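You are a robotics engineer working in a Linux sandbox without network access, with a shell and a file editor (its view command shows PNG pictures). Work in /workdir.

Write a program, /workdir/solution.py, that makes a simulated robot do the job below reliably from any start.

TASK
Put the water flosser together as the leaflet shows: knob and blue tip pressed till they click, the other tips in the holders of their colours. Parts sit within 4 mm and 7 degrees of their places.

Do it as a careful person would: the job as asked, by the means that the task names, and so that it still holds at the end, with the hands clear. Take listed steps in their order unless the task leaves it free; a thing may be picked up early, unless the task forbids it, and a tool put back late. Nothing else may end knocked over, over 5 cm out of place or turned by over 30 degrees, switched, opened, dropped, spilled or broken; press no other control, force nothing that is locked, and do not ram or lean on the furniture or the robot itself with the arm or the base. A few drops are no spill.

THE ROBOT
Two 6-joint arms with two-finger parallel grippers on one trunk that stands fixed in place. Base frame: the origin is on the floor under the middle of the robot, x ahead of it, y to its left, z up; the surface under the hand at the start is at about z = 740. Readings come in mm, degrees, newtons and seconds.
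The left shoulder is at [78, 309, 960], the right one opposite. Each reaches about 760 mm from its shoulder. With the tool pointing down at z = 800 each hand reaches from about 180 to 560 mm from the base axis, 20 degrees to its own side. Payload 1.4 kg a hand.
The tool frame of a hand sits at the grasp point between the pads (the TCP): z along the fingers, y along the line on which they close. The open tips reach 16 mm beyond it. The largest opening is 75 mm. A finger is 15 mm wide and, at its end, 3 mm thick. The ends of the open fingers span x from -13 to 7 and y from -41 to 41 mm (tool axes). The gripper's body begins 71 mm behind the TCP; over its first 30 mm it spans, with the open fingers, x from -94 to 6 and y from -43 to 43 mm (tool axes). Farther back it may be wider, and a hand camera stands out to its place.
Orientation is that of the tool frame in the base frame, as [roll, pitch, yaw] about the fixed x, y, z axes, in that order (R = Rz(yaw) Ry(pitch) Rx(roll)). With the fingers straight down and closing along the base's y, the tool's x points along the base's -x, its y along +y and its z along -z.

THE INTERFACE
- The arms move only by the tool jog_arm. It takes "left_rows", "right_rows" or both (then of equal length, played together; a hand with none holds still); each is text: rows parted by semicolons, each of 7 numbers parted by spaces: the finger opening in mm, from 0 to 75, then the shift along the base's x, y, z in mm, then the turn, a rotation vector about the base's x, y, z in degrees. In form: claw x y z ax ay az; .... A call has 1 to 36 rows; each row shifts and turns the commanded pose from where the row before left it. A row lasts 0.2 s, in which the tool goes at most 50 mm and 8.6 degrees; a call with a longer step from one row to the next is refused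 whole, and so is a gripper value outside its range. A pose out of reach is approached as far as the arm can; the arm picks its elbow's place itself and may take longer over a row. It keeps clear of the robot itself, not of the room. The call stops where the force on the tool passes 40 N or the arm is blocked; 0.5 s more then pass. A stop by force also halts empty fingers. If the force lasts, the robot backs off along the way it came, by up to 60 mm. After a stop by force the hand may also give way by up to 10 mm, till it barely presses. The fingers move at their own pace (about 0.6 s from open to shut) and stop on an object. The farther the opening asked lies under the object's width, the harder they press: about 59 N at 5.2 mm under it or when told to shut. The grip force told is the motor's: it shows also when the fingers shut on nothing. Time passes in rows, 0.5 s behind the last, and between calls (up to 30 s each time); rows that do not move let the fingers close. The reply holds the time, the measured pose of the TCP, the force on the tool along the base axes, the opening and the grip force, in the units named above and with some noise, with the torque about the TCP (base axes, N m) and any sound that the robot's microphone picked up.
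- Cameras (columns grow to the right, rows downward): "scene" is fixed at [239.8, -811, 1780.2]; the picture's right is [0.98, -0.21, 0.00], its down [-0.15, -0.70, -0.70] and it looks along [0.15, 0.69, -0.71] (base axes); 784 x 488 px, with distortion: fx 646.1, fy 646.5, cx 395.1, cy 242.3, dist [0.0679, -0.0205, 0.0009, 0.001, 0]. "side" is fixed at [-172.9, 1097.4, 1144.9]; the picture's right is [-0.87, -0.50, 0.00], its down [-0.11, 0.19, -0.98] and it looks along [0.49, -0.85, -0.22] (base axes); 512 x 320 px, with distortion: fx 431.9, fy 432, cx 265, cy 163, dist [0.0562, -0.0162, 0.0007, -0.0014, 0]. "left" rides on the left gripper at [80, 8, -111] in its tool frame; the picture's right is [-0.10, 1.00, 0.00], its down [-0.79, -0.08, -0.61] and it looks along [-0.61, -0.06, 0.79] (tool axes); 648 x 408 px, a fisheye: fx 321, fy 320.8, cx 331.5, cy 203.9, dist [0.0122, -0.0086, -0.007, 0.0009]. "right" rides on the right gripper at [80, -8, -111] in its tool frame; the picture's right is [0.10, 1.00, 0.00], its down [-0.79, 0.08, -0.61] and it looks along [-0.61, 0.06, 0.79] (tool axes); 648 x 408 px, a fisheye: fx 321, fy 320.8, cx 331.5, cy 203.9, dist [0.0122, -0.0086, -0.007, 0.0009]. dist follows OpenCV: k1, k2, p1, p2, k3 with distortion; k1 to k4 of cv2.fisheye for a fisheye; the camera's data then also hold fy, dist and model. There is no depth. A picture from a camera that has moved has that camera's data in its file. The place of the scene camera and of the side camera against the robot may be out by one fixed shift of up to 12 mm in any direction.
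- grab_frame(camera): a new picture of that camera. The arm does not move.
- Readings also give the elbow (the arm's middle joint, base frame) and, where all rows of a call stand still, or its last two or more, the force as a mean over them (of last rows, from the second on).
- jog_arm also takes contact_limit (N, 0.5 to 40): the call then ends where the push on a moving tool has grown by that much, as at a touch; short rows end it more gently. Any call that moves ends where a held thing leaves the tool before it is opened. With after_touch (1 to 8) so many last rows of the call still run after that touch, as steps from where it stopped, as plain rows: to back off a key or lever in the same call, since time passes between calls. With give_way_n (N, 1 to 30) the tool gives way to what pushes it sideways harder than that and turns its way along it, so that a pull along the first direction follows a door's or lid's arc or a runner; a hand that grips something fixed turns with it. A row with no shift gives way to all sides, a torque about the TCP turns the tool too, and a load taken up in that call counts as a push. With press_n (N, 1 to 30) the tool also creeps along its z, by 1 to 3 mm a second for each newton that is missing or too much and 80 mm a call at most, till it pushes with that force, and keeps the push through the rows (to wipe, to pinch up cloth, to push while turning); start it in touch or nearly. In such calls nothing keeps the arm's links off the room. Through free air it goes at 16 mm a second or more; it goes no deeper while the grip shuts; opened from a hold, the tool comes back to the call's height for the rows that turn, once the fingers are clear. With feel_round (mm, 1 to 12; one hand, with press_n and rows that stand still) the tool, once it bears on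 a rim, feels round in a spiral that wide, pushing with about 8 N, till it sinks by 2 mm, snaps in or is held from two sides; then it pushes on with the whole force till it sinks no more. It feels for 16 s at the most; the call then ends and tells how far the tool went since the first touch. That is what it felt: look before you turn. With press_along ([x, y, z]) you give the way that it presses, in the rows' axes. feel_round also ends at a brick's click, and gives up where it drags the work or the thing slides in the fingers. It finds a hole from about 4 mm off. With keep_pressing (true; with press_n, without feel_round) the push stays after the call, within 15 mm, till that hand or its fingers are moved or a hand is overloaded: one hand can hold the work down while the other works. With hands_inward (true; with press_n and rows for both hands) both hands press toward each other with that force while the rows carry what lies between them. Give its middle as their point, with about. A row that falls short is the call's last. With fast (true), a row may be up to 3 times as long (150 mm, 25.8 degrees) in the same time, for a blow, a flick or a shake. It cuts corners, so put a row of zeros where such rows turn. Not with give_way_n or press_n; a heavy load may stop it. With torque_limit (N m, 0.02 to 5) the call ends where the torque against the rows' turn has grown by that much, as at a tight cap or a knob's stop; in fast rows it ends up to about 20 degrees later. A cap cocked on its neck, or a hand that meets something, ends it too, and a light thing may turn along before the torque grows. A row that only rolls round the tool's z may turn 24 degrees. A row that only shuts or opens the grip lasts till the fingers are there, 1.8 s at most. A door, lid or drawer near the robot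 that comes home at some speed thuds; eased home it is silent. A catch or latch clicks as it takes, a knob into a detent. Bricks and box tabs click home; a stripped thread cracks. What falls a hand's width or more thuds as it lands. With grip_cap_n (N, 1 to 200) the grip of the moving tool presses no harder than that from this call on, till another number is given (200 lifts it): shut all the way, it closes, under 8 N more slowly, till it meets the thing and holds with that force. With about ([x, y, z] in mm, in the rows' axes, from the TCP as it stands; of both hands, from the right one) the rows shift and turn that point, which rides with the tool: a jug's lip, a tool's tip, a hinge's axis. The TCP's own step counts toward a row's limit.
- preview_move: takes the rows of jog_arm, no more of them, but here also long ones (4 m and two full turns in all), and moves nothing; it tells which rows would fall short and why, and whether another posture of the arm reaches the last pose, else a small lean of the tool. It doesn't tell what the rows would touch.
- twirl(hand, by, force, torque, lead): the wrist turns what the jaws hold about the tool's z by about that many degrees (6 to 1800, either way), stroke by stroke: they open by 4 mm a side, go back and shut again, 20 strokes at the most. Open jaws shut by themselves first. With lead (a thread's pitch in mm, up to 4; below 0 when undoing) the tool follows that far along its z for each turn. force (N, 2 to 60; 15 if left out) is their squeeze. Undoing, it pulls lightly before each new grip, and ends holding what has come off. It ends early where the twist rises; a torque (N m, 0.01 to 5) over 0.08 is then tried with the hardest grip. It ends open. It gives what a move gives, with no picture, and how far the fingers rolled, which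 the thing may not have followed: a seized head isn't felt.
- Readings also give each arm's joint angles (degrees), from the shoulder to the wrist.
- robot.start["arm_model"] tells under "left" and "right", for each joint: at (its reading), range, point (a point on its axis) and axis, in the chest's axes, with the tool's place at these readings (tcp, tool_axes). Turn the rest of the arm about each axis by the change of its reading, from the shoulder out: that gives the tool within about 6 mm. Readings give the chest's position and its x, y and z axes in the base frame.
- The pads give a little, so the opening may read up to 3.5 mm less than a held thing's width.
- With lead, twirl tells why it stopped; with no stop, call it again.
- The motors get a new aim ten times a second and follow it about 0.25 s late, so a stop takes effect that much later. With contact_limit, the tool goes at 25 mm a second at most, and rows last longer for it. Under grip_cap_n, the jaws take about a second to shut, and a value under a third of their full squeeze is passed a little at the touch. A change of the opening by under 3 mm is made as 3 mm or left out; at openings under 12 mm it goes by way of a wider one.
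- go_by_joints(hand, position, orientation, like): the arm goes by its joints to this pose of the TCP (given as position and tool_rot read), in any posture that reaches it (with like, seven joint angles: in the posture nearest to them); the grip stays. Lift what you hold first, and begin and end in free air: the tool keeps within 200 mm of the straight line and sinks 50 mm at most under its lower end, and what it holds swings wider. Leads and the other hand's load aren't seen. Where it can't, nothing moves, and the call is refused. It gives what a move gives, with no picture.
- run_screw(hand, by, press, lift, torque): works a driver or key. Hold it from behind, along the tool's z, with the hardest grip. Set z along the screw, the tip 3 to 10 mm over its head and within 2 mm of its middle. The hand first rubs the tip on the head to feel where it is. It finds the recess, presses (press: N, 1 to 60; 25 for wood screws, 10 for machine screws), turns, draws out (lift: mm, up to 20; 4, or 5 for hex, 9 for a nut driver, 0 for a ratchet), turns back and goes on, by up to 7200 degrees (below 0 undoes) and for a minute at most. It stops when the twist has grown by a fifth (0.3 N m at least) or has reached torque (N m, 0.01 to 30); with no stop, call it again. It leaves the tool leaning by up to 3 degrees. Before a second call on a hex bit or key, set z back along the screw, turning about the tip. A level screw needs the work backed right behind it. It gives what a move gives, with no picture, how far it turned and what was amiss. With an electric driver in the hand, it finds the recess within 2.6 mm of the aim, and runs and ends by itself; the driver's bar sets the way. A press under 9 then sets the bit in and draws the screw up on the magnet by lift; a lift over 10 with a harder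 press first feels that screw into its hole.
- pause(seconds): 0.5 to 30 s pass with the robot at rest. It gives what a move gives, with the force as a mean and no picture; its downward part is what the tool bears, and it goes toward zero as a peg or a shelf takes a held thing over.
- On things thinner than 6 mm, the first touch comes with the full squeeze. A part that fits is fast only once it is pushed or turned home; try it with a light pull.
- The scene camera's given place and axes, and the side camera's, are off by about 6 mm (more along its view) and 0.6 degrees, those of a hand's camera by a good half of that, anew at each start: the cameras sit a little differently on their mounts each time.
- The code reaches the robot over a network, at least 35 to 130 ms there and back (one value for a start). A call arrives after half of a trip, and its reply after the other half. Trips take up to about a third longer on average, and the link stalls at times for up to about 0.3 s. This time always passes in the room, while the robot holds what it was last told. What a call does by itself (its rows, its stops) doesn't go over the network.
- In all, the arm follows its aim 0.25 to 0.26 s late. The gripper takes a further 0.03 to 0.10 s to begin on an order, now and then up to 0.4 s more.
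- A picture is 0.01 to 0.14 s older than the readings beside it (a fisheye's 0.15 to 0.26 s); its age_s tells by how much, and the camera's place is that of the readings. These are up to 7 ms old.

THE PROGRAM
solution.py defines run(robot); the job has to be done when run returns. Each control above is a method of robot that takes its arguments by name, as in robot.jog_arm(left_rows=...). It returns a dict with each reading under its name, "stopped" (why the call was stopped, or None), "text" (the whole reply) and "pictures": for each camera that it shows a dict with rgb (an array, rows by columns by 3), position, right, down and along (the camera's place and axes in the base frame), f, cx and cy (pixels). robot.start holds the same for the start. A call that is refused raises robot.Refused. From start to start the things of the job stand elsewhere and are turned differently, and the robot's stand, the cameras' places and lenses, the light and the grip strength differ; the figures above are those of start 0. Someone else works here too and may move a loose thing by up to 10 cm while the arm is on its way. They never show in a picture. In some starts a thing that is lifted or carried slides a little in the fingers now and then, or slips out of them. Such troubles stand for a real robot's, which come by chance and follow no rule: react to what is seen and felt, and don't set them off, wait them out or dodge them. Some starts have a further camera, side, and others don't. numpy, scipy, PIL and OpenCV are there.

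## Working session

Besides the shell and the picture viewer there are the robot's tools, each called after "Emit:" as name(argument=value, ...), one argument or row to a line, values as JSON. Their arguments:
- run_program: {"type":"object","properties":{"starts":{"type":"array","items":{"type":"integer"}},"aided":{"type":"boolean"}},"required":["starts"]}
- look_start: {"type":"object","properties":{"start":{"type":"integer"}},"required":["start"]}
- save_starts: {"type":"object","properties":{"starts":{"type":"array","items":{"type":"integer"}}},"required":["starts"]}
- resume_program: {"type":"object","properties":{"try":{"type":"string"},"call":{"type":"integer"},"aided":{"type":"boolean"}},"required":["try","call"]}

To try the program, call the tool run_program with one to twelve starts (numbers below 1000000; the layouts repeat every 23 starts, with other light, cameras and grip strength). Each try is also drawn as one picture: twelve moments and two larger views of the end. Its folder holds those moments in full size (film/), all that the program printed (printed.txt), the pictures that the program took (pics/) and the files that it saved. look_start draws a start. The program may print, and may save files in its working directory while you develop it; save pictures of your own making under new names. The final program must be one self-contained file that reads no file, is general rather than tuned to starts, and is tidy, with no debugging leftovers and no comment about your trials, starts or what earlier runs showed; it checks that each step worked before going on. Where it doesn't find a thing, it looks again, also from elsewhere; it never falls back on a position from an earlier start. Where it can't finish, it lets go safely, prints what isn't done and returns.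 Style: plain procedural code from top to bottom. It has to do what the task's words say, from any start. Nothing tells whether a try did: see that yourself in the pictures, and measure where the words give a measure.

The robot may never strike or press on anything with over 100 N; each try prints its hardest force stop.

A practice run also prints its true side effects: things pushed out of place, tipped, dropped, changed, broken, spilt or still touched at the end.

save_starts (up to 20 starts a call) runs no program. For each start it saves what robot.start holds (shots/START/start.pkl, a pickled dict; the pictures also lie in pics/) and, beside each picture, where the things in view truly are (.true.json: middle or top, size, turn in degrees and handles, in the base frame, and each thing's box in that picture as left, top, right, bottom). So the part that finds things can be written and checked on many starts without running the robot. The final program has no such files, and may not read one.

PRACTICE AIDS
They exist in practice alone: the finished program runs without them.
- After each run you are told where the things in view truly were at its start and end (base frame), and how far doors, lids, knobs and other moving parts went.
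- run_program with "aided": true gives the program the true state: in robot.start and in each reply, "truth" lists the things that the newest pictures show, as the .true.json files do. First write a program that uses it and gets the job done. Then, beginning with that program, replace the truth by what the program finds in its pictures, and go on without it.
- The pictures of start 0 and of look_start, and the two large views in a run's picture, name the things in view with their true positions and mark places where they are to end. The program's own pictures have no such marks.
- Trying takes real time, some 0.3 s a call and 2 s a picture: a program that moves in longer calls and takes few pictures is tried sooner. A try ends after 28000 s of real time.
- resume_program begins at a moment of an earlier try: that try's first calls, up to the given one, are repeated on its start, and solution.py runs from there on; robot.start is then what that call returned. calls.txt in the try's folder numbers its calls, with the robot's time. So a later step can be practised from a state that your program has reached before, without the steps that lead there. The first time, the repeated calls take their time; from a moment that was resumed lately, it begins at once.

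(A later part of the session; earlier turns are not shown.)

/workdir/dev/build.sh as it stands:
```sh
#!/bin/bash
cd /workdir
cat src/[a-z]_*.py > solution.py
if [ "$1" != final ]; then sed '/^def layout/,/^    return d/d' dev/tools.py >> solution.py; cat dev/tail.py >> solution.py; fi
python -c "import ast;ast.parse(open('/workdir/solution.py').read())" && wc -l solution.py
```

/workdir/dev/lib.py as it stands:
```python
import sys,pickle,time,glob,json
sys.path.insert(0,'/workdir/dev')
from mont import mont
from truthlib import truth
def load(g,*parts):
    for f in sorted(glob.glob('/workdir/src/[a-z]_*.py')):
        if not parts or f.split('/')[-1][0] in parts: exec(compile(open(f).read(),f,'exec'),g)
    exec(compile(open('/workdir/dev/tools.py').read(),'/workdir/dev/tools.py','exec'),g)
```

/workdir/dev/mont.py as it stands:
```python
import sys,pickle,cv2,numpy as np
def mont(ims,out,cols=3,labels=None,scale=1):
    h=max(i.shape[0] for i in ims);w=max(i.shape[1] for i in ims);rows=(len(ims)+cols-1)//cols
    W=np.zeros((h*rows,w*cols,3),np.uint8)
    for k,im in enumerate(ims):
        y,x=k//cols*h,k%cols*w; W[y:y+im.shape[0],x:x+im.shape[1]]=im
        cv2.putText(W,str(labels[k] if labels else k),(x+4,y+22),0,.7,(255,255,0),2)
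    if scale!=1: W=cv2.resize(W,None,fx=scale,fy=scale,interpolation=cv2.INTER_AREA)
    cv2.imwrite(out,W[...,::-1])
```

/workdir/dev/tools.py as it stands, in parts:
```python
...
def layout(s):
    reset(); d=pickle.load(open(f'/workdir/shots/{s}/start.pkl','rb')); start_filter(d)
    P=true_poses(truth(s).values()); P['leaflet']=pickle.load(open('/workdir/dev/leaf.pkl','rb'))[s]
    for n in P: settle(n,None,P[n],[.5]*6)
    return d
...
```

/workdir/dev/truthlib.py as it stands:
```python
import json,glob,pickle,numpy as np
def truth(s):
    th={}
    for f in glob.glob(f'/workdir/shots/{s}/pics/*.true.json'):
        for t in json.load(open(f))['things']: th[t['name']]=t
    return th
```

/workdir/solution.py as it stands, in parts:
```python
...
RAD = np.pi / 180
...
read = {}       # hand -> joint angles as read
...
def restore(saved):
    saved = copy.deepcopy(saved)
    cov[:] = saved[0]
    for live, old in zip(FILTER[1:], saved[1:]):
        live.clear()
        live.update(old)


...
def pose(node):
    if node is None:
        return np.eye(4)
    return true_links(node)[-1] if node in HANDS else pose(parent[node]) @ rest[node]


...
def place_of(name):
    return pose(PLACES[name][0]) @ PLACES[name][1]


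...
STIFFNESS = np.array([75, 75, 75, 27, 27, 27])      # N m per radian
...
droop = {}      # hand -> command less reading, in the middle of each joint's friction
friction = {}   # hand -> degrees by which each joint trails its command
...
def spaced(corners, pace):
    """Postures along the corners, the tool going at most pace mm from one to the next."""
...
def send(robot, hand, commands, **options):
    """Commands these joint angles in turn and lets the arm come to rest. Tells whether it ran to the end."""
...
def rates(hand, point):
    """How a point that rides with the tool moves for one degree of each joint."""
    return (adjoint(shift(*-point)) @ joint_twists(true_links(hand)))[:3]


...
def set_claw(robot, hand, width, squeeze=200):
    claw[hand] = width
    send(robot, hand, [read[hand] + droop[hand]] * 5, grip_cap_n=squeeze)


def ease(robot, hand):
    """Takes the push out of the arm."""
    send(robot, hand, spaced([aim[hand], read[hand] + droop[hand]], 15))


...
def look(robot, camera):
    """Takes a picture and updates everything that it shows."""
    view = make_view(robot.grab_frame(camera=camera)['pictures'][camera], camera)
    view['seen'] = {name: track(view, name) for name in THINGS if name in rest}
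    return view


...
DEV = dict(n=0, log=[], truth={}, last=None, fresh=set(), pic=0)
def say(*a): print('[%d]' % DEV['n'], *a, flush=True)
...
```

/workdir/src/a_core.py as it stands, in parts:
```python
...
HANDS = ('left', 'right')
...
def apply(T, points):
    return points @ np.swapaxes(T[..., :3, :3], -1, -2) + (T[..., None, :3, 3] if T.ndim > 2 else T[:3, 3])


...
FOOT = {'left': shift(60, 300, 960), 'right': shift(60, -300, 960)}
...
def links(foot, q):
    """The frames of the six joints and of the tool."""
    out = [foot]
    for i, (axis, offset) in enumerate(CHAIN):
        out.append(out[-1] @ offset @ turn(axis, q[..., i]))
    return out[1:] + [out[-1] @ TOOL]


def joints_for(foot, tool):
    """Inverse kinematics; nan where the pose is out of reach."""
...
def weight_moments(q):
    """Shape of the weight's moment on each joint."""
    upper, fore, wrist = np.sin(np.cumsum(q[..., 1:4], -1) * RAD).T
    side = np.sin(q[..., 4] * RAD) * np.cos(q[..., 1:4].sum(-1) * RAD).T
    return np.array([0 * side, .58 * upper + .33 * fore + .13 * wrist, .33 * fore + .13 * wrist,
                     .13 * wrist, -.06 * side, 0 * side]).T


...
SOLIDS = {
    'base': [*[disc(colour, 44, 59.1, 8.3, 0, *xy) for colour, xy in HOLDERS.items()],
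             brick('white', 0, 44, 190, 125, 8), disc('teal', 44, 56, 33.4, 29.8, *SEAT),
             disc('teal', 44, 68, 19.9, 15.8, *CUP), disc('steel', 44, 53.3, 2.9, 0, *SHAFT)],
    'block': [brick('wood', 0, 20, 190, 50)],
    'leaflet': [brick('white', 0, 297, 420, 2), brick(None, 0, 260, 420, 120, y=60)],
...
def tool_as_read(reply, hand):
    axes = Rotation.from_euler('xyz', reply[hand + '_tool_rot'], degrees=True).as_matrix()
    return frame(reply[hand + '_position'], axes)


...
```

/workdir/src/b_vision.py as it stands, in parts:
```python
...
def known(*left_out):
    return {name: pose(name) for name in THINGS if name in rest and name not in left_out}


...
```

```bash
cd /workdir && cat > /tmp/a.py <<'E'
import sys; sys.path.insert(0,'/workdir/dev')
from lib import *
load(globals(),'a')
import glob
for d in sorted(glob.glob('runs/0*/log.pkl')):
    try: L=pickle.load(open(d,'rb'))
    except Exception as e: print(d,e); continue
    log=L[0] if isinstance(L,tuple) else L
    for i,e in enumerate(log):
        if isinstance(e,tuple) and len(e)==3 and isinstance(e[2],dict) and e[2].get('stopped'):
            print(d,i,e[2]['stopped'][:120])
log,states,ev=pickle.load(open('runs/014_start20/log.pkl','rb'))
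st=[s for s in states if s[0]==287][0][2]
aim=st[4]['left']; T=links(FOOT['left'],aim)[-1]
for i in range(288,297):
    n,k,r=log[i]
    if n!='jog_arm': continue
    for row in k['left_rows'].split(';'):
        v=np.array(row.split(),float); T[:3,3]+=v[1:4]; T[:3,:3]=Rotation.from_rotvec(v[4:],degrees=True).as_matrix()@T[:3,:3]
        if i==295: print('   ',T[:3,3]-last[:3,3],joints_for(FOOT['left'],T)-joints_for(FOOT['left'],last))
    last=tool_as_read(r,'left')
    print(i,r['time_s'],T[:3,3]-last[:3,3],joints_for(FOOT['left'],T)-joints_for(FOOT['left'],last),joints_for(FOOT['left'],last),r['left_force'],r['left_wrist_torque'])
E
python /tmp/a.py
```

```text
runs/009_start20/log.pkl 104 stopped in row 6 (left hand): the arm was blocked; the commanded pose is now the measured one
runs/009_start20/log.pkl 105 stopped in row 20 (left hand): the arm was blocked (hand on something outside); the commanded pose is now the measured o
runs/014_start20/log.pkl 295 stopped in row 5 (left hand): the arm was blocked; the commanded pose is now the measured one
288 382.1 [  0.25  -0.35 -12.07] [ 0.01  1.17  0.36 -0.45  0.07 -0.27] [-13.    36.99  50.46  55.69   0.36   3.68] [-2.5, 0.4, -0.1] [-0.01, 0.02, -0.01]
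289 384.7 [-15.81   2.54 -28.41] [-0.09  1.27  2.16  1.78  0.02 -0.19] [-13.    36.57  54.55  49.62   0.37   3.64] [5.8, -0.9, 7.4] [0.07, 0.08, -0.02]
291 387.6 [-25.08   5.26 -55.87] [-0.04  3.36  3.54  2.14  0.   -0.22] [-13.1   36.16  55.93  48.13   0.41   3.61] [2.1, 0.3, 13.4] [0.07, 0.25, 0.01]
292 389.4 [-41.92   8.57 -85.32] [-0.1   5.84  4.42  4.34  0.07 -0.22] [-13.19  35.37  57.99  46.17   0.35   3.58] [-1.9, -0.8, 18.8] [0.06, 0.26, -0.03]
293 391.2 [ -60.87   12.57 -110.79] [-0.19  7.74  6.08  5.74 -0.03 -0.29] [-13.24  34.75  59.97  44.61   0.4    3.61] [-3.5, 1.0, 22.3] [0.06, 0.29, -0.01]
294 393.1 [ -85.26   17.74 -131.37] [-0.28  9.31  7.49  8.33 -0.09 -0.33] [-13.24  34.6   62.11  42.22   0.49   3.67] [-4.7, 0.3, 28.2] [0.07, 0.3, 0.04]
    [ -85.26   17.74 -131.37] [-0.28  9.31  7.49  8.33 -0.09 -0.33]
    [ -90.37   18.85 -137.94] [-0.29  9.69  8.34  8.1  -0.08 -0.32]
    [ -95.6   20.  -144.4] [-0.3  10.08  9.19  7.88 -0.06 -0.3 ]
    [-100.94   21.17 -150.74] [-0.31 10.46 10.04  7.65 -0.04 -0.29]
    [-106.4    22.38 -156.96] [-0.32 10.85 10.89  7.42 -0.02 -0.28]
    [-106.4    22.38 -156.96] [-0.32 10.85 10.89  7.42 -0.02 -0.28]
295 394.6 [-115.2    22.98 -168.86] [-0.45 12.38  9.01 11.89  0.06 -0.2 ] [-13.11  33.07  63.99  37.75   0.41   3.59] [-5.5, 2.2, 4.3] [0.0, 0.13, -0.01]
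```

```bash
cd /workdir && cat > dev/exp.sh <<'E'
#!/bin/bash
# exp.sh RUN CALL file.py : dev build that restores the state of that look and runs experiment(robot)
cd /workdir; dev/build.sh >/dev/null
python - "$@" <<'P' >> solution.py
import sys,glob,pickle,base64,zlib
d=glob.glob('/workdir/runs/%03d_*'%int(sys.argv[1]))[0]
st=[s for s in pickle.load(open(d+'/log.pkl','rb'))[1] if s[0]==int(sys.argv[2])][0][2]
print('import base64,zlib\nSAVED=pickle.loads(zlib.decompress(base64.b64decode(%r)))'%base64.b64encode(zlib.compress(pickle.dumps(st))))
print(open(sys.argv[3]).read())
print('''
def real_run(robot):
    restore(SAVED[0])
    for live,old in zip((read, opening, table_tone, aim, claw, droop, friction, kick),SAVED[1:]): live.update(old)
    DEV['n']=%d
    experiment(robot)
'''%int(sys.argv[2]))
P
E
chmod +x dev/exp.sh
cat > dev/x1.py <<'E'
def tr(robot,s):
    robot.grab_frame(camera='left'); t=DEV['raw']
    with np.printoptions(precision=1):
        say(s,'est',pose('blue')[:3,3]-P0,'lag',aim['left']-read['left'],'F',DEV['last']['left_force'],DEV['last']['left_wrist_torque'],[(n,t[n]['centre'],t[n]['foot_top_z'],t[n]['tilt']) for n in ('blue','wand') if n in t])
def experiment(robot):
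    global P0
    hand='left'; DEV['part']='blue'; P0=place_of('blue')[:3,3]
    tr(robot,'start')
    q0=read[hand].copy(); r=rates(hand,pose('blue')[:3,3])[2,1]
    for d in (8,12,16,20):
        q=q0+np.eye(6)[1]*d/-r
        send(robot,hand,spaced([aim[hand],q+droop[hand]+np.eye(6)[1]*friction[hand]],3)); tr(robot,'dip %d'%d)
    q1=read[hand].copy(); J=rates(hand,pose('blue')[:3,3]); base=aim[hand]
    for f in (3,6,9,12,15,18,21,24,26,28,30):
        lead=J.T@[0,0,-f]/1000/RAD/STIFFNESS/RAD
        ok=send(robot,hand,spaced([aim[hand],base+lead],12)); tr(robot,'push %d'%f)
        if clicks or not ok: break
    ease(robot,hand); tr(robot,'eased'); look(robot,hand)
    set_claw(robot,hand,20); tr(robot,'open'); look(robot,hand)
E
dev/exp.sh 14 287 dev/x1.py
```

```text
(no output)
```

Emit:
resume_program(
  try="014_start20",
  call=287,
  aided=true,
)

```text
start 20: the program ran to its end; ended at 396 s after 23 calls; force stops 0; side effects: none; picture: runs/015_start20/film.png
truly, at the start (base frame, mm): flosser base middle [569.0, 129.0, 774.0], turned -91.0 degrees; flosser tank middle [532.0, -126.0, 792.0], turned -47.0 degrees; flosser tank lid middle [519.0, -241.0, 752.0], turned 72.0 degrees; flosser wand middle [387.0, 45.0, 799.0], turned -126.0 degrees; pink flosser tip middle [389.0, 135.0, 792.0], turned -99.0 degrees; yellow flosser tip middle [411.0, 269.0, 792.0], turned -99.0 degrees; green flosser tip middle [396.0, 180.0, 792.0], turned -99.0 degrees; pressure knob middle [385.0, -119.0, 748.0], turned -169.0 degrees; blue flosser tip middle [403.0, 224.0, 792.0], turned -99.0 degrees; tip block middle [401.0, 202.0, 750.0], turned -99.0 degrees
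truly, at the end (base frame, mm): flosser base middle [569.0, 129.0, 774.0], turned -91.0 degrees; flosser tank middle [590.0, 75.0, 836.0], turned -24.0 degrees; flosser tank lid middle [590.0, 75.0, 894.0], turned 94.0 degrees; flosser wand middle [592.0, 180.0, 843.0], turned -96.0 degrees; pink flosser tip middle [389.0, 135.0, 792.0], turned -100.0 degrees; yellow flosser tip middle [412.0, 268.0, 792.0], turned -100.0 degrees; green flosser tip middle [397.0, 180.0, 792.0], turned -100.0 degrees; pressure knob middle [530.0, 75.0, 792.0], turned -134.0 degrees; blue flosser tip middle [590.0, 181.0, 935.0], turned -111.0 degrees; tip block middle [403.0, 201.0, 750.0], turned -100.0 degrees; leaflet middle [784.0, -34.0, 873.0], turned -97.0 degrees
'blue', [591.0, 181.0, 951.0], [905.0, 997.0], 3), ('wand', [592.0, 180.0, 843.0], [784.0, 903.0], 0)]
[292] dip 12 est [-1.1  0.2 13.4] lag [-0.1  1.1  0.5 -0.5  0.  -0.3] F [-6.2, 0.9, -0.5] [-0.02, -0.02, -0.01] [('blue', [591.0, 181.0, 948.0], [902.0, 994.0], 3), ('wand', [592.0, 180.0, 843.0], [784.0, 903.0], 0)]
[294] dip 16 est [-1.   0.  11.5] lag [-0.   1.3  0.6 -0.5  0.  -0.3] F [-3.4, 1.2, 0.0] [0.02, 0.04, -0.02] [('blue', [591.0, 181.0, 946.0], [900.0, 993.0], 3), ('wand', [591.0, 180.0, 844.0], [784.0, 903.0], 1)]
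[296] dip 20 est [-0.6  0.2 11.4] lag [-0.1  1.8  0.4 -0.3  0.  -0.3] F [0.1, 0.6, 2.7] [0.01, 0.08, -0.02] [('blue', [591.0, 181.0, 946.0], [900.0, 993.0], 3), ('wand', [591.0, 180.0, 844.0], [784.0, 903.0], 1)]
[298] push 3 est [ 0.4 -0.4  8.8] lag [-0.   2.7  1.1  0.8  0.1 -0.3] F [-1.2, 0.2, 5.2] [0.02, 0.06, 0.0] [('blue', [593.0, 180.0, 944.0], [898.0, 991.0], 3), ('wand', [592.0, 180.0, 843.0], [784.0, 903.0], 0)]
[300] push 6 est [ 0.8 -0.4  4.3] lag [-0.   3.4  1.9  1.8  0.  -0.2] F [-2.1, 0.5, 8.3] [0.01, 0.04, 0.02] [('blue', [594.0, 180.0, 940.0], [894.0, 987.0], 3), ('wand', [592.0, 180.0, 844.0], [784.0, 903.0], 0)]
[302] push 9 est [ 5.2 -1.1  2.8] lag [-0.1  4.2  2.8  3.4 -0.1 -0.3] F [-2.0, 1.2, 10.7] [0.03, 0.05, -0.01] [('blue', [598.0, 179.0, 940.0], [894.0, 986.0], 3), ('wand', [595.0, 180.0, 844.0], [784.0, 904.0], 3)]
[303]   !! jog_arm None ['heard: snap']
[304] push 12 est [ 4.7 -1.8 -2.5] lag [-0.1  5.1  3.1  4.7 -0.1 -0.3] F [-0.6, -0.4, 12.8] [-0.02, 0.11, 0.0] [('blue', [598.0, 179.0, 935.0], [889.0, 982.0], 3), ('wand', [595.0, 180.0, 844.0], [784.0, 904.0], 3)]
[306] eased est [ 6.1 -2.6  1.3] lag [ 0.  -0.5  0.9 -0.4  0.2 -0.1] F [2.7, -1.0, 2.4] [0.01, 0.08, -0.02] [('blue', [598.0, 179.0, 935.0], [889.0, 982.0], 3), ('wand', [595.0, 180.0, 844.0], [784.0, 904.0], 3)]
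[307] look left bas:0.2 lea:0.5 tan:0.7 wan:0.4 lid:0.6 blu:0.8 | at [ 6.4 -2.   1. ] lean 0.4 sd [0.4 0.6 0.3] TRUE [ 5.  -1.8  0. ] tilt 3 | in tool [29.2 -0.6 53.6] axis [-34.8   0.5 -45.6]
[308]    claw (20,) 19.8 0.1
[309] open est [ 6.5 -2.1  1.2] lag [-0.1 -0.6  0.5 -0.3 -0.  -0.3] F [2.4, -0.1, 0.4] [-0.05, 0.0, -0.03] [('blue', [590.0, 181.0, 935.0], [889.0, 981.0], 0), ('wand', [592.0, 180.0, 843.0], [784.0, 903.0], 0)]
[310] look left bas:0.2 lea:0.5 tan:0.7 wan:0.7 lid:0.6 blu:0.7 | at [ 6.4 -2.   1. ] lean 0.3 sd [0.4 0.6 0.3] TRUE [0.1 0.2 0. ] tilt 0 | in tool [29.3 -0.6 53.6] axis [-34.8   0.4 -45.5]
[310] END real 36 s
```

```bash
cd /workdir && grep -E "drive|==|claw" runs/014_start20/printed.txt | sed -E 's/ F \[.*//' | cut -c1-170 | head -90
```

```text
[1]    drive r n3 go [  47.5 -286.   -14.6] res [-1.8 -1.3 -1.8] dq [-0.52 -0.44  0.83 -0.59 -0.19  0.08]
[2]    drive l n3 go [ 164.3 -271.1  -41.3] res [ 0.6 -3.3 -1.5] dq [-0.55  0.39 -0.19 -0.12 -0.06 -0.1 ]
[5]    drive l n3 go [-65.8 154.6  22.8] res [-2.6  1.2  2. ] dq [ 0.45 -0.68  0.25  0.23  0.13  0.14]
[6]    drive r n3 go [ 74.3 143.9  13.9] res [-2.1  3.  -1.1] dq [ 0.55  0.3  -0.06  0.41 -0.09 -0.11]
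[9]    drive r n3 go [ -69.5 -144.1  -12.6] res [-0.3 -0.9  2. ] dq [-0.01 -0.32 -0.16  0.17  0.28 -0.11]
[9] == TAKE knob L 4/20: 4.8
[10]    drive l n3 go [  49.  -466.4  -74.3] res [-3.1 -0.3  2.5] dq [-0.17 -0.53  0.37  0.16  0.3  -0.17]
[13]    drive l n4 go [  7.4  -3.  -76.3] res [ 0.5  0.2 -0.9] dq [-0.08 -0.19  0.59 -0.67 -0.38  0.11]
[15]    drive l n2 go [  9.2 -12.1 -35.5] res [-1.2  1.4 -0. ] dq [-0.02 -0.1   0.14  0.33 -0.07 -0.13]
[17]    drive l n2 go [  6.4 -11.7 -29.4] res [1.5 0.6 0.1] dq [ 0.21  0.15 -0.32  0.2   0.17  0.14]
[26]    claw (0, 200) 24.9 52.8
[28]    drive l n2 go [ 0.3  0.2 39.9] res [ -0.9   2.9 -10.4] dq [ 0.07  1.23 -0.12 -0.02 -0.06  0.02]
[29] == PUT knob
[30]    drive l n3 go [148.3 189.8  87.7] res [ 1.9  3.7 -0.4] dq [ 0.44  0.53 -0.92  0.72 -0.08 -0.03]
[33]    drive l n3 go [ -3.5  -0.5 -39.8] res [ 2.  -1.8  3. ] dq [-0.1  -0.5   0.39 -0.82 -0.13 -0.12]
[35]    drive l n1 go [ -3.9  -0.8 -15.3] res [ 2.9 -0.9  6.4] dq [ 0.06 -0.43 -0.55  0.21  0.    0.  ]
[76]    claw (41,) 40.8 0.1
[77]    drive l n4 go [-22.4  11.8  65.1] res [ 1.2  0.5 -2.5] dq [ 0.08  0.24  0.17 -0.49 -0.04  0.17]
[78] == TAKE tank L55/40: 2.8
[79]    drive l n3 go [ -12.2 -172.9   69.1] res [-3.   0.  -1.4] dq [-0.21 -0.55  1.2  -0.52 -0.09 -0.09]
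[82]    drive l n4 go [  2.8  -2.1 -69.2] res [ 0.7 -0.1  1.8] dq [ 0.02  0.04 -0.5   0.47 -0.12 -0.16]
[84]    drive l n3 go [ 17.  -18.1 -31.7] res [-0.7  2.3 -1.5] dq [ 0.08 -0.27  0.75 -0.23 -0.14  0.02]
[86]    drive l n2 go [ 13.6 -17.7 -23.1] res [1.7 1.3 1.6] dq [ 0.21 -0.06 -0.19  0.18  0.12  0.21]
[98]    claw (0, 25) 57.6 26.6
[100]    drive l n2 go [ 0.3  0.4 40.1] res [-2.   2.7 -9. ] dq [ 0.04  0.9  -0.33  0.74 -0.02 -0.02]
[101] == PUT tank
[102]    drive l n3 go [ 61.9 197.3  90.1] res [2.4 3.5 0.8] dq [ 0.45  0.2  -0.5   0.26  0.16  0.2 ]
[105]    drive l n3 go [ -1.1  -3.1 -44.6] res [-3.1  0.9 -3.4] dq [-0.01  0.18  0.01  0.78  0.15  0.06]
[107]    drive l n1 go [ 2.7 -2.3 -8.5] res [-1.4  0.6 -1.6] dq [ 0.01 -0.26  0.81 -0.51  0.12  0.18]
[135]    claw (73,) 73.5 0.1
[136]    drive l n4 go [-40.   20.2  54. ] res [ 4.2 -2.6  9.9] dq [-0.04 -0.72 -0.24 -0.88  0.08  0.1 ]
[138]    drive l n3 go [-223.6  279.4   48.4] res [-0.9 -0.1  4.9] dq [-0.25 -1.35  0.23 -0.08 -0.57 -0.34]
[138] == TAKE lid R14/50: 5.7
[139]    drive r n3 go [138.  109.8 -74.9] res [-0.9 -2.5 -2.9] dq [-0.37  0.35  0.13 -0.03 -0.07 -0.17]
[142]    drive r n4 go [  5.3   5.5 -67.5] res [ 0.7 -0.6 -0.7] dq [-0.02  0.19 -0.53  0.8   0.17  0.03]
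[144]    drive r n2 go [ 29.7   6.7 -21.3] res [1.8 0.1 2.2] dq [ 0.07 -0.17 -0.   -0.4   0.3   0.36]
[146]    drive r n2 go [ 22.9   5.7 -22.1] res [0.7 1.7 1.4] dq [ 0.2  -0.12  0.09 -0.34 -0.04  0.05]
[154]    claw (0, 200) 14.4 52.2
[156]    drive r n2 go [ 0.4  0.1 40.4] res [ 0.3 -0.2 -4. ] dq [-0.03  0.81 -0.32 -0.11 -0.01 -0.  ]
[157] == PUT lid
[158]    drive r n3 go [ 79.4 311.9 180.6] res [-1.8  2.2  5.6] dq [ 0.32 -0.35 -0.37  0.27  0.23 -0.11]
[161]    drive r n3 go [  4.6   3.9 -49.1] res [ -2.   -1.5 -15.6] dq [0.03 1.21 0.27 0.29 0.21 0.19]
[163]    drive r n1 go [ 1.2 -0.1  4.2] res [-1.1 -0.1 -6.4] dq [ 0.09  0.33  0.55 -0.37  0.16  0.09]
[190]    claw (30,) 30.6 0.1
[191]    drive r n4 go [-44.7 -30.3  44.5] res [ 0.9 -0.3  2.6] dq [-0.09 -0.19 -0.06 -0.11 -0.06 -0.06]
[193]    drive r n3 go [-229.4 -406.1   -0.5] res [ 1.2 -0.2  4.9] dq [ 0.06 -0.94 -0.24 -0.02 -0.2  -1.02]
[193] == TAKE wand L82/30: 2.2
[194]    drive l n3 go [  34.  -298.4    0.5] res [ 0.2 -1.1 -3.9] dq [ 0.11  0.61  0.09 -0.3   0.63  0.34]
[197]    drive l n4 go [ -0.2  -1.  -63.3] res [ 0.1 -1.6 -0.9] dq [-0.01  0.45 -0.41  0.18  0.35 -0.11]
[199]    drive l n2 go [ 15.5 -12.5 -31.7] res [ 0.3 -1.1  0.1] dq [ 0.03  0.21 -0.35  0.22  0.36  0.19]
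[201]    drive l n2 go [ 12.9  -9.2 -27.2] res [ 0.1 -0.7  1.4] dq [ 0.07 -0.24  0.1  -0.16  0.29 -0.14]
[210]    claw (0, 200) 29.1 53.1
[212]    drive l n2 go [ 0.2 -0.2 40.4] res [-1.5  2.5 -5.2] dq [ 0.13  0.74 -0.11  0.57 -0.03 -0.06]
[213] == PUT wand
[214]    drive l n3 go [207.2 129.6  99.2] res [-1.   0.7 -6.8] dq [ 0.04  0.44  0.51 -0.07 -0.01 -0.11]
[217]    drive l n2 go [  3.1  -4.5 -32. ] res [-3.1  0.7 -8. ] dq [ 0.1   0.39  0.78 -0.01  0.42  0.13]
[219]    drive l n3 go [-5.9  8.3 -4.3] res [-0.  -2.6 -0.7] dq [-0.13  0.36 -0.52  0.34  0.53  0.35]
[246]    claw (45,) 45.0 0.0
[247]    drive l n4 go [-37.1   9.6  58.8] res [ 4.6 -0.2  9.1] dq [ 0.1  -0.34 -1.01 -0.04 -0.03 -0.03]
[248] == TAKE blue L42/40: 6.9
[249]    drive l n3 go [-195.7   39.5  -19.3] res [ 0.4 -3.1  6.6] dq [-0.2  -1.3  -0.01 -0.13  0.56 -0.  ]
[252]    drive l n4 go [  0.7  -0.3 -73.8] res [-2.5  1.1 -2.1] dq [-0.02 -0.16  0.62 -0.26 -0.08  0.04]
[254]    drive l n2 go [ 27.5  -2.3 -27.3] res [ 1.5 -1.4  0.8] dq [-0.18  0.14 -0.36  0.12 -0.11 -0.19]
[256]    drive l n2 go [ 20.5   1.9 -24.7] res [1.6 0.2 1.9] dq [ 0.35 -0.24 -0.16  0.08  0.6   0.36]
[263]    claw (0, 200) 3.9 53.1
[265]    drive l n2 go [ 0.5  0.3 40.4] res [ 2.1 -0.   2.7] dq [ 0.12 -0.2  -0.32  0.11  0.05  0.06]
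[266] == PUT blue
[267]    drive l n3 go [187.7 -41.4 179.2] res [ 4.3 -0.8  0.4] dq [-0.09  0.99 -1.57  0.19 -0.4  -0.2 ]
[270]    drive l n3 go [ -4.9  -0.1 -46.2] res [ -0.8   0.4 -10. ] dq [ 0.02  0.69  0.69 -0.34  0.04  0.02]
[272]    drive l n1 go [ 1. -1. -1.] res [ 0.6 -0.8 -2.6] dq [-0.1   0.58 -0.51  0.3  -0.07 -0.05]
[298]    claw (19.5,) 19.8 0.1
[299]    drive l n4 go [-47.6  13.4  49.3] res [ -2.2  -0.1 -13. ] dq [-0.1   1.31  0.01  0.82 -0.06 -0.08]
[300] == TAKE green L42/30: 5.6
[301]    drive l n3 go [-188.7    2.1  -52. ] res [-2.6 -2.3 -5.9] dq [-0.2   0.43  0.8  -0.67  0.68 -0.16]
[304]    drive l n4 go [  2.    1.4 -63.4] res [-0.2 -1.4 -6.3] dq [-0.01  1.56 -0.28 -0.3   0.42 -0.25]
[306]    drive l n2 go [ 19.1  -4.3 -26.8] res [-0.7  1.  -3.4] dq [-0.08  0.61  0.07 -0.2  -0.45 -0.34]
[308]    drive l n2 go [ 17.3  -3.9 -23.9] res [-4.1 -1.9 -2.4] dq [-0.34  0.2   0.18  0.33  0.32 -0.34]
[316]    claw (0, 200) 3.9 53.5
[318]    drive l n2 go [ 0.3 -0.1 40.2] res [-2.3  1.4 -1.9] dq [ 0.03 -0.01  0.4   0.01 -0.06  0.01]
[319] == PUT green
[320]    drive l n3 go [135.  -50.   80.1] res [-4.7 -1.8  9.8] dq [-0.53 -1.58  0.38  0.74 -0.54 -0.26]
[323]    drive l n3 go [  5.    2.5 -56.3] res [ 2.  -1.6  5.5] dq [-0.03 -0.19 -0.84  0.55  0.15  0.  ]
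[325]    drive l n1 go [ -1.1   1.7 -17. ] res [ 0.7 -0.3  2. ] dq [-0.01  0.13 -0.75  0.75 -0.02  0.08]
[348]    claw (19.5,) 19.8 0.1
[349]    drive l n4 go [-31.9  12.2  61. ] res [ 0.4  1.4 -4.9] dq [ 0.17  0.61  0.1  -0.26  0.03  0.07]
[350] == TAKE yellow L42/40: 7.4
[351]    drive l n3 go [-137.9  128.5   28.6] res [-0.3  1.5 -1.3] dq [ 0.29 -0.84  1.4  -1.64  0.05  0.13]
[354]    drive l n4 go [  2.3  -1.3 -66. ] res [-1.7  1.2 -7.5] dq [ 0.15  1.48  0.47 -1.05 -0.02 -0.02]
[356]    drive l n2 go [ 26.3  -4.1 -21.6] res [-1.6  0.8 -2.6] dq [ 0.13  0.42 -0.04  0.28  0.07  0.03]
[358]    drive l n2 go [ 23.1  -2.3 -20.9] res [0.6 0.2 1.5] dq [ 0.09 -0.26 -0.23  0.49  0.06 -0.08]
```

```bash
cd /workdir && ls runs && cat > dev/fr2.py <<'E'
import sys; sys.path.insert(0,'/workdir/dev')
from lib import *
load(globals(),'a','c')
def data(run):
    log,states,ev=pickle.load(open(glob.glob('runs/%03d*/log.pkl'%run)[0],'rb'))
    T={h:tool_as_read(log[0][2],h) for h in HANDS}; rd={h:joints_for(FOOT[h],T[h]) for h in HANDS}; out=[]
    for i,(n,k,r) in enumerate(log):
        if n!='jog_arm': continue
        for h in HANDS:
            if h+'_rows' not in k: continue
            path=[joints_for(FOOT[h],T[h])]
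            for row in k[h+'_rows'].split(';'):
                v=np.array(row.split(),float); T[h]=T[h].copy(); T[h][:3,3]+=v[1:4]; T[h][:3,:3]=Rotation.from_rotvec(v[4:],degrees=True).as_matrix()@T[h][:3,:3]
                path.append(joints_for(FOOT[h],T[h]))
            now=joints_for(FOOT[h],tool_as_read(r,h))
            out.append(dict(i=i,h=h,path=np.array(path),before=rd[h],now=now,w=r[h+'_grip_width'],gf=r[h+'_grip_force'],stopped=r['stopped']))
            rd[h]=now
            if r['stopped']: return out
    return out
if __name__=='__main__':
  D=data(14)
  for j in (1,2):
    print('joint',j)
    for d in D:
        p=d['path'][:,j]; 
        if d['h']!='left' or len(p)<5: continue
        # monotonic tail
        dd=np.diff(p); dd=dd[np.abs(dd)>.01]
        if not len(dd): continue
        s=np.sign(dd[-1]); k=len(dd)
        while k>0 and np.sign(dd[k-1])==s: k-=1
        run=abs(dd[k:].sum())
        if run>3.5 and d['i']<286: print(d['i'],'%+d'%s,'run %5.1f v %4.1f lag %5.2f G %.2f w %.0f'%(run,abs(dd[-1]),p[-1]-d['now'][j],weight_moments(d['now'])[j],d['w'] if d['gf']>5 else 0))
E
python dev/fr2.py
```

```text
002_start1
004_start13
005_start13
006_start0
007_start0
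008_start10
009_start20
010_start20
011_start20
012_start20
013_start3
014_start20
015_start20
joint 1
2 +1 run  23.6 v  1.7 lag  0.91 G 0.59 w 0
5 -1 run  29.2 v  3.8 lag -0.73 G 0.35 w 0
10 +1 run  47.2 v  2.2 lag  1.76 G 0.78 w 0
13 +1 run   4.4 v  0.8 lag  1.79 G 0.80 w 0
15 +1 run   7.0 v  1.8 lag  1.83 G 0.83 w 0
17 +1 run   5.8 v  1.5 lag  1.65 G 0.87 w 0
28 -1 run   4.6 v  0.8 lag -1.97 G 0.86 w 25
30 +1 run   9.9 v  3.5 lag  0.80 G 0.84 w 25
72 +1 run   3.7 v  0.7 lag  5.07 G 0.83 w 25
75 -1 run   7.2 v  1.2 lag  0.01 G 0.83 w 25
77 -1 run  11.8 v  1.2 lag -1.87 G 0.77 w 0
79 +1 run   4.4 v  0.2 lag  1.73 G 0.82 w 0
84 +1 run   8.9 v  1.5 lag  1.81 G 0.89 w 0
86 +1 run   8.8 v  2.3 lag  1.79 G 0.94 w 0
102 -1 run  23.8 v  2.7 lag -2.38 G 0.81 w 58
105 +1 run   4.8 v  0.3 lag  1.26 G 0.81 w 58
134 -1 run   3.5 v  0.9 lag -0.44 G 0.82 w 58
136 -1 run  15.5 v  1.6 lag -1.65 G 0.72 w 0
138 -1 run  33.8 v  2.7 lag -0.52 G 0.34 w 0
194 +1 run   8.2 v  0.5 lag  1.32 G 0.44 w 0
199 +1 run   6.8 v  1.7 lag  0.98 G 0.51 w 0
201 +1 run   6.0 v  1.5 lag  1.28 G 0.55 w 0
212 -1 run   5.4 v  1.0 lag -1.97 G 0.54 w 29
214 +1 run  32.7 v  4.6 lag  0.56 G 0.81 w 29
217 -1 run   4.5 v  0.3 lag -2.26 G 0.81 w 29
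219 -1 run   7.7 v  1.1 lag -2.51 G 0.76 w 29
247 -1 run  12.8 v  1.3 lag -2.06 G 0.69 w 0
249 -1 run  47.2 v  5.7 lag -0.86 G 0.22 w 0
252 +1 run  11.6 v  1.6 lag  1.11 G 0.26 w 0
254 +1 run  11.5 v  2.9 lag  0.92 G 0.34 w 0
256 +1 run   9.1 v  2.3 lag  1.20 G 0.41 w 0
265 -1 run   9.2 v  1.9 lag -0.97 G 0.37 w 4
267 +1 run  35.2 v  3.5 lag  0.21 G 0.76 w 4
joint 2
2 -1 run  17.9 v  1.3 lag -0.86 G 0.32 w 0
5 +1 run  30.7 v  4.1 lag  0.85 G 0.35 w 0
10 -1 run  50.5 v  2.3 lag -1.36 G 0.38 w 0
13 +1 run  11.7 v  0.8 lag  0.23 G 0.36 w 0
15 -1 run   6.5 v  1.3 lag -1.57 G 0.36 w 0
17 -1 run   4.4 v  1.2 lag -1.21 G 0.36 w 0
28 -1 run   3.7 v  0.8 lag -1.19 G 0.36 w 25
30 -1 run   7.2 v  0.6 lag -0.32 G 0.37 w 25
33 +1 run   9.9 v  1.3 lag  0.37 G 0.37 w 25
75 -1 run   3.5 v  0.6 lag  0.54 G 0.36 w 25
77 +1 run   4.4 v  0.2 lag  0.71 G 0.37 w 0
79 -1 run  13.3 v  1.7 lag -1.78 G 0.41 w 0
82 +1 run  13.0 v  1.0 lag  0.91 G 0.41 w 0
84 -1 run  11.4 v  1.7 lag -2.03 G 0.41 w 0
86 -1 run  11.9 v  3.3 lag -1.61 G 0.41 w 0
100 -1 run   6.8 v  1.7 lag -1.33 G 0.41 w 58
102 +1 run  23.3 v  2.7 lag  1.19 G 0.41 w 58
105 +1 run   8.7 v  1.3 lag  1.03 G 0.40 w 58
136 +1 run  11.7 v  1.1 lag  0.69 G 0.41 w 0
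138 +1 run  25.3 v  2.0 lag  0.40 G 0.35 w 0
194 -1 run   5.5 v  0.4 lag -1.62 G 0.39 w 0
197 +1 run  13.9 v  1.3 lag  0.84 G 0.37 w 0
212 -1 run   5.5 v  1.2 lag -1.19 G 0.36 w 29
214 -1 run  69.9 v  2.8 lag -1.76 G 0.38 w 29
217 +1 run  14.0 v  2.6 lag -0.12 G 0.39 w 29
219 +1 run  16.4 v  2.4 lag  0.64 G 0.40 w 29
242 +1 run   6.8 v  0.4 lag  1.35 G 0.39 w 29
247 +1 run   6.1 v  0.4 lag  1.49 G 0.40 w 0
249 +1 run  59.7 v  7.3 lag  1.20 G 0.40 w 0
252 +1 run  11.3 v  1.2 lag  0.58 G 0.34 w 0
254 -1 run   4.5 v  0.7 lag -1.18 G 0.31 w 0
265 -1 run   4.5 v  1.0 lag -0.87 G 0.33 w 4
267 -1 run  90.5 v  6.9 lag  0.59 G 0.40 w 4
270 +1 run  12.9 v  1.7 lag  0.76 G 0.41 w 4
```

```bash
cd /workdir && cat dev/top.py dev/t_plan.py dev/mont.py; python dev/top.py; ls -t pics | head -3; time python dev/t_plan.py
```

```text
from vis0 import *
from mont import mont
ims=[];sl=[]
for s in range(23):
    pic=pickle.load(open(f'../shots/{s}/start.pkl','rb'))['pictures']['scene'];A=inv(camframe(pic))
    X,Y=np.meshgrid(np.arange(1050,100,-3.),np.arange(700,-700,-3.),indexing='ij')
    im=sample(pic['rgb'],project(pic,apply(A,np.dstack([X,Y,0*X+740])))).copy()
    for x in range(200,1001,100): cv2.line(im,(0,int((1050-x)/3)),(500,int((1050-x)/3)),(255,0,0) if x==200 else (255,255,0),1) if x in (200,300,700) else 0
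    for y in (-500,0,500): cv2.line(im,(int((700-y)/3),0),(int((700-y)/3),400),(255,255,0),1)
    ims.append(im)
    if s in (3,8,18,19):
        im=pic['rgb'].copy();im=(255*(im/255.)**.5).astype(np.uint8)
        for z in (893,833):
            c=np.array([[150,400,z],[150,-400,z],[-130,-400,z],[-130,400,z],[150,400,z]]);P=np.concatenate([np.linspace(c[i],c[i+1],60) for i in range(4)])
            for p in project(pic,apply(A,P)): cv2.circle(im,tuple(p.round().astype(int)),1,(255,0,0),-1)
        sl.append(im)
mont(ims,'/tmp/a.png',cols=5,scale=.8);mont(sl,'/tmp/b.png',cols=2)
from lib import *
load(globals(),'a','b','c')
for s in range(23):
    layout(s);t=time.time();o=[]
    for n in ORDER:
        o.append(describe(plan_transfer(n,place_of(n)))); settle(n,PLACES[n][0],PLACES[n][1],[.5]*6)
    print('%2d'%s,pose('base')[:2,3].astype(int),'%4.0f'%yaw_of(pose('base')),' '.join(o),'%.1fs'%(time.time()-t),flush=True)
import sys,pickle,cv2,numpy as np
def mont(ims,out,cols=3,labels=None,scale=1):
    h=max(i.shape[0] for i in ims);w=max(i.shape[1] for i in ims);rows=(len(ims)+cols-1)//cols
    W=np.zeros((h*rows,w*cols,3),np.uint8)
    for k,im in enumerate(ims):
        y,x=k//cols*h,k%cols*w; W[y:y+im.shape[0],x:x+im.shape[1]]=im
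        cv2.putText(W,str(labels[k] if labels else k),(x+4,y+22),0,.7,(255,255,0),2)
    if scale!=1: W=cv2.resize(W,None,fx=scale,fy=scale,interpolation=cv2.INTER_AREA)
    cv2.imwrite(out,W[...,::-1])
m.png
 0 [337 338]   83 L 4/30: 4.8 L55/20: 2.4 L14/50: 8.2 L82/30: 2.7 L42/20: 6.2 L42/10: 5.7 L18/15: 8.2 L18/15: 8.0 1.7s
 1 [659 -39]   89    --      R55/50: 3.1 L14/50: 5.8 L82/60: 4.0    --         --         --         --      1.0s
 2 [598 -21]  149 R 4/40: 5.1 R55/40: 2.6 R14/30: 5.1 L82/60: 4.9 R42/50: 7.3 L18/50: 8.5    --         --      1.3s
 3 [480  22]  111 R 4/40: 6.2 R55/40: 2.7 R14/30: 4.9 L82/30: 2.2 L42/40: 7.5 L42/20: 6.4    --      R18/50: 9.7 1.5s
 4 [626  20]   93 L 4/50: 6.3 L55/40: 2.6 R14/50: 6.0 R62/40: 2.5 L42/50: 7.7    --         --      R18/50:11.9 1.6s
 5 [423 122]  159 R 4/40: 5.2 R55/20: 2.4 R14/30: 4.9 L82/20: 2.2 L42/30: 8.8 L42/10: 6.7 L42/10:10.5 L18/10:11.6 2.1s
 6 [538  86]  -58 L 4/30: 4.9 L55/40: 2.7 R14/50: 5.7 L82/20: 2.2 L42/30: 7.3 L42/30: 6.6 R18/50: 8.4 R18/50: 7.6 2.3s
 7 [522  42] -118 R 4/50: 5.9 R55/30: 2.4 R14/30: 4.9 L62/50: 3.5 L42/50: 5.7 L42/30: 5.4 L42/50: 6.4 L42/50: 6.4 1.5s
 8 [520  23] -139 L 4/20: 4.8 R55/20: 2.4 R14/30: 4.9 L62/30: 2.4 L42/40: 8.3 L42/30: 5.7 L42/30: 9.0 L42/40: 8.2 2.0s
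 9 [336 -26]  109 R 4/10: 5.2 L55/30: 2.4 R14/30: 4.9 L82/20: 2.2 L42/30: 8.3 L42/10: 6.1 L42/10:10.5 R18/40: 9.7 2.2s
10 [634  -6]  -72 R 4/40: 5.0 R55/50: 3.2 R14/50: 6.2 L62/40: 2.9 L42/50: 7.4 L18/50: 5.6 L18/50: 5.2 L18/50: 5.2 1.6s
11 [630 131]  -85 R 4/50: 6.1 L55/50: 3.2 L14/50: 5.7 L62/40: 2.6 L42/40: 6.6 L42/30: 5.5 L42/40: 6.9 L42/40: 6.8 1.4s
12 [500  66]  -39 L 4/40: 5.6 L55/30: 2.4 L14/50: 8.2 L82/40: 2.5 L42/30: 8.7 L42/30: 8.1 L18/50: 6.6 L18/50: 6.0 1.5s
13 [497  94]  105 L 4/30: 4.8 R55/40: 2.6 L14/40: 5.4 L82/30: 2.2 L42/30: 6.7 L42/20: 6.0 L18/20:15.4 R18/50: 8.9 1.6s
14 [ 420 -138]   49 R 4/40: 5.8 R55/20: 2.4 R14/20: 4.9 L82/30: 2.2 L42/40: 6.0 R42/20: 7.5 R18/50: 9.1 R18/50: 7.4 2.4s
15 [521 -63]  169 R 4/20: 4.9 L55/30: 2.4 R14/30: 4.9 L82/50: 4.3    --      L42/30: 8.3    --         --      1.7s
16 [493   4]   95 L 4/30: 4.8 R75/30: 2.5 R14/30: 4.9 L82/30: 2.2 L42/40: 7.2 L42/30:10.6    --      R18/50: 9.9 1.5s
17 [591  93]  -93 L 4/30: 4.8 L75/70: 7.1 L14/50: 5.8 L62/30: 2.4 L42/40: 5.8 L42/30: 5.6 L18/50: 6.0 L18/50: 6.1 1.5s
18 [510  74]  178 L 4/20: 4.8 R55/30: 2.4 R14/30: 4.9 L82/50: 3.1 L42/40: 8.1 L18/50: 6.3 L42/40: 9.4 L42/50:11.0 1.4s
19 [616  -1]  115 L 4/40: 5.8 L55/30: 2.5 L14/40: 5.2 L82/50: 3.2 L42/60: 9.7    --         --         --      1.3s
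20 [569 129]  -91 L 4/20: 4.8 L55/40: 2.7 R14/50: 5.9 L82/30: 2.2 L42/40: 5.8 L42/30: 5.4 L42/40: 6.9 L42/40: 6.9 2.0s
21 [558 144]  179 L 4/20: 4.9 L55/20: 2.4 L14/30: 4.9 L62/40: 2.7 L42/40: 9.3 L42/30: 7.2 L18/20:14.1    --      1.6s
22 [532 123] -166 L 4/40: 5.1 R55/30: 2.5 L14/30: 4.9 L82/30: 2.2 L42/40: 7.8 L42/30: 6.5 L42/40: 9.1 L42/40: 9.0 1.6sTraceback (most recent call last):
  File "/workdir/dev/top.py", line 5, in <module>
    pic=pickle.load(open(f'../shots/{s}/start.pkl','rb'))['pictures']['scene'];A=inv(camframe(pic))
                    ~~~~^^^^^^^^^^^^^^^^^^^^^^^^^^^^^^^^
FileNotFoundError: [Errno 2] No such file or directory: '../shots/0/start.pkl'

real	0m38.826s
user	0m38.790s
sys	0m0.208s
```

```bash
cd /workdir && cat > dev/map.py <<'E'
from lib import *
load(globals(),'a','b','c')
def draw(extra={}):
    im=np.full((260,360,3),235,np.uint8)
    f=lambda p:(int((480-p[1])/2.67),int((900-p[0])/2.67))
    for x in (300,400,500,600,700): cv2.line(im,f((x,500)),f((x,-500)),(200,200,200),1)
    cv2.line(im,f((0,0)),f((1000,0)),(200,200,200),1)
    C=dict(white=(120,120,120),teal=(0,150,160),steel=(0,0,0),wood=(170,110,40),blue=(0,0,255),green=(0,170,0),yellow=(200,200,0),pink=(255,60,160))
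    for n,T in [*known().items(),*extra.items()]:
        for s in SOLIDS[n]:
            if not s['colour'] and n!='leaflet': continue
            c=C.get(s['colour'],(0,0,0)) if n not in extra or T is not extra[n] else (255,0,0)
            if s['round']: cv2.circle(im,f(apply(T,s['middle'])),max(1,int(s['half'][0]/2.67)),c,1)
            else: cv2.polylines(im,[np.array([f(apply(T,s['middle']+s['half']*[a,b,b if n=='leaflet' else 0])) for a,b in ((1,1),(1,-1),(-1,-1),(-1,1))])],True,c,1)
    return im
if __name__=='__main__':
    ims=[]
    for s in range(23): layout(s); ims.append(draw())
    mont(ims,'/workdir/pics/m.png',cols=5)
E
python dev/map.py
```

```text
(no output)
```

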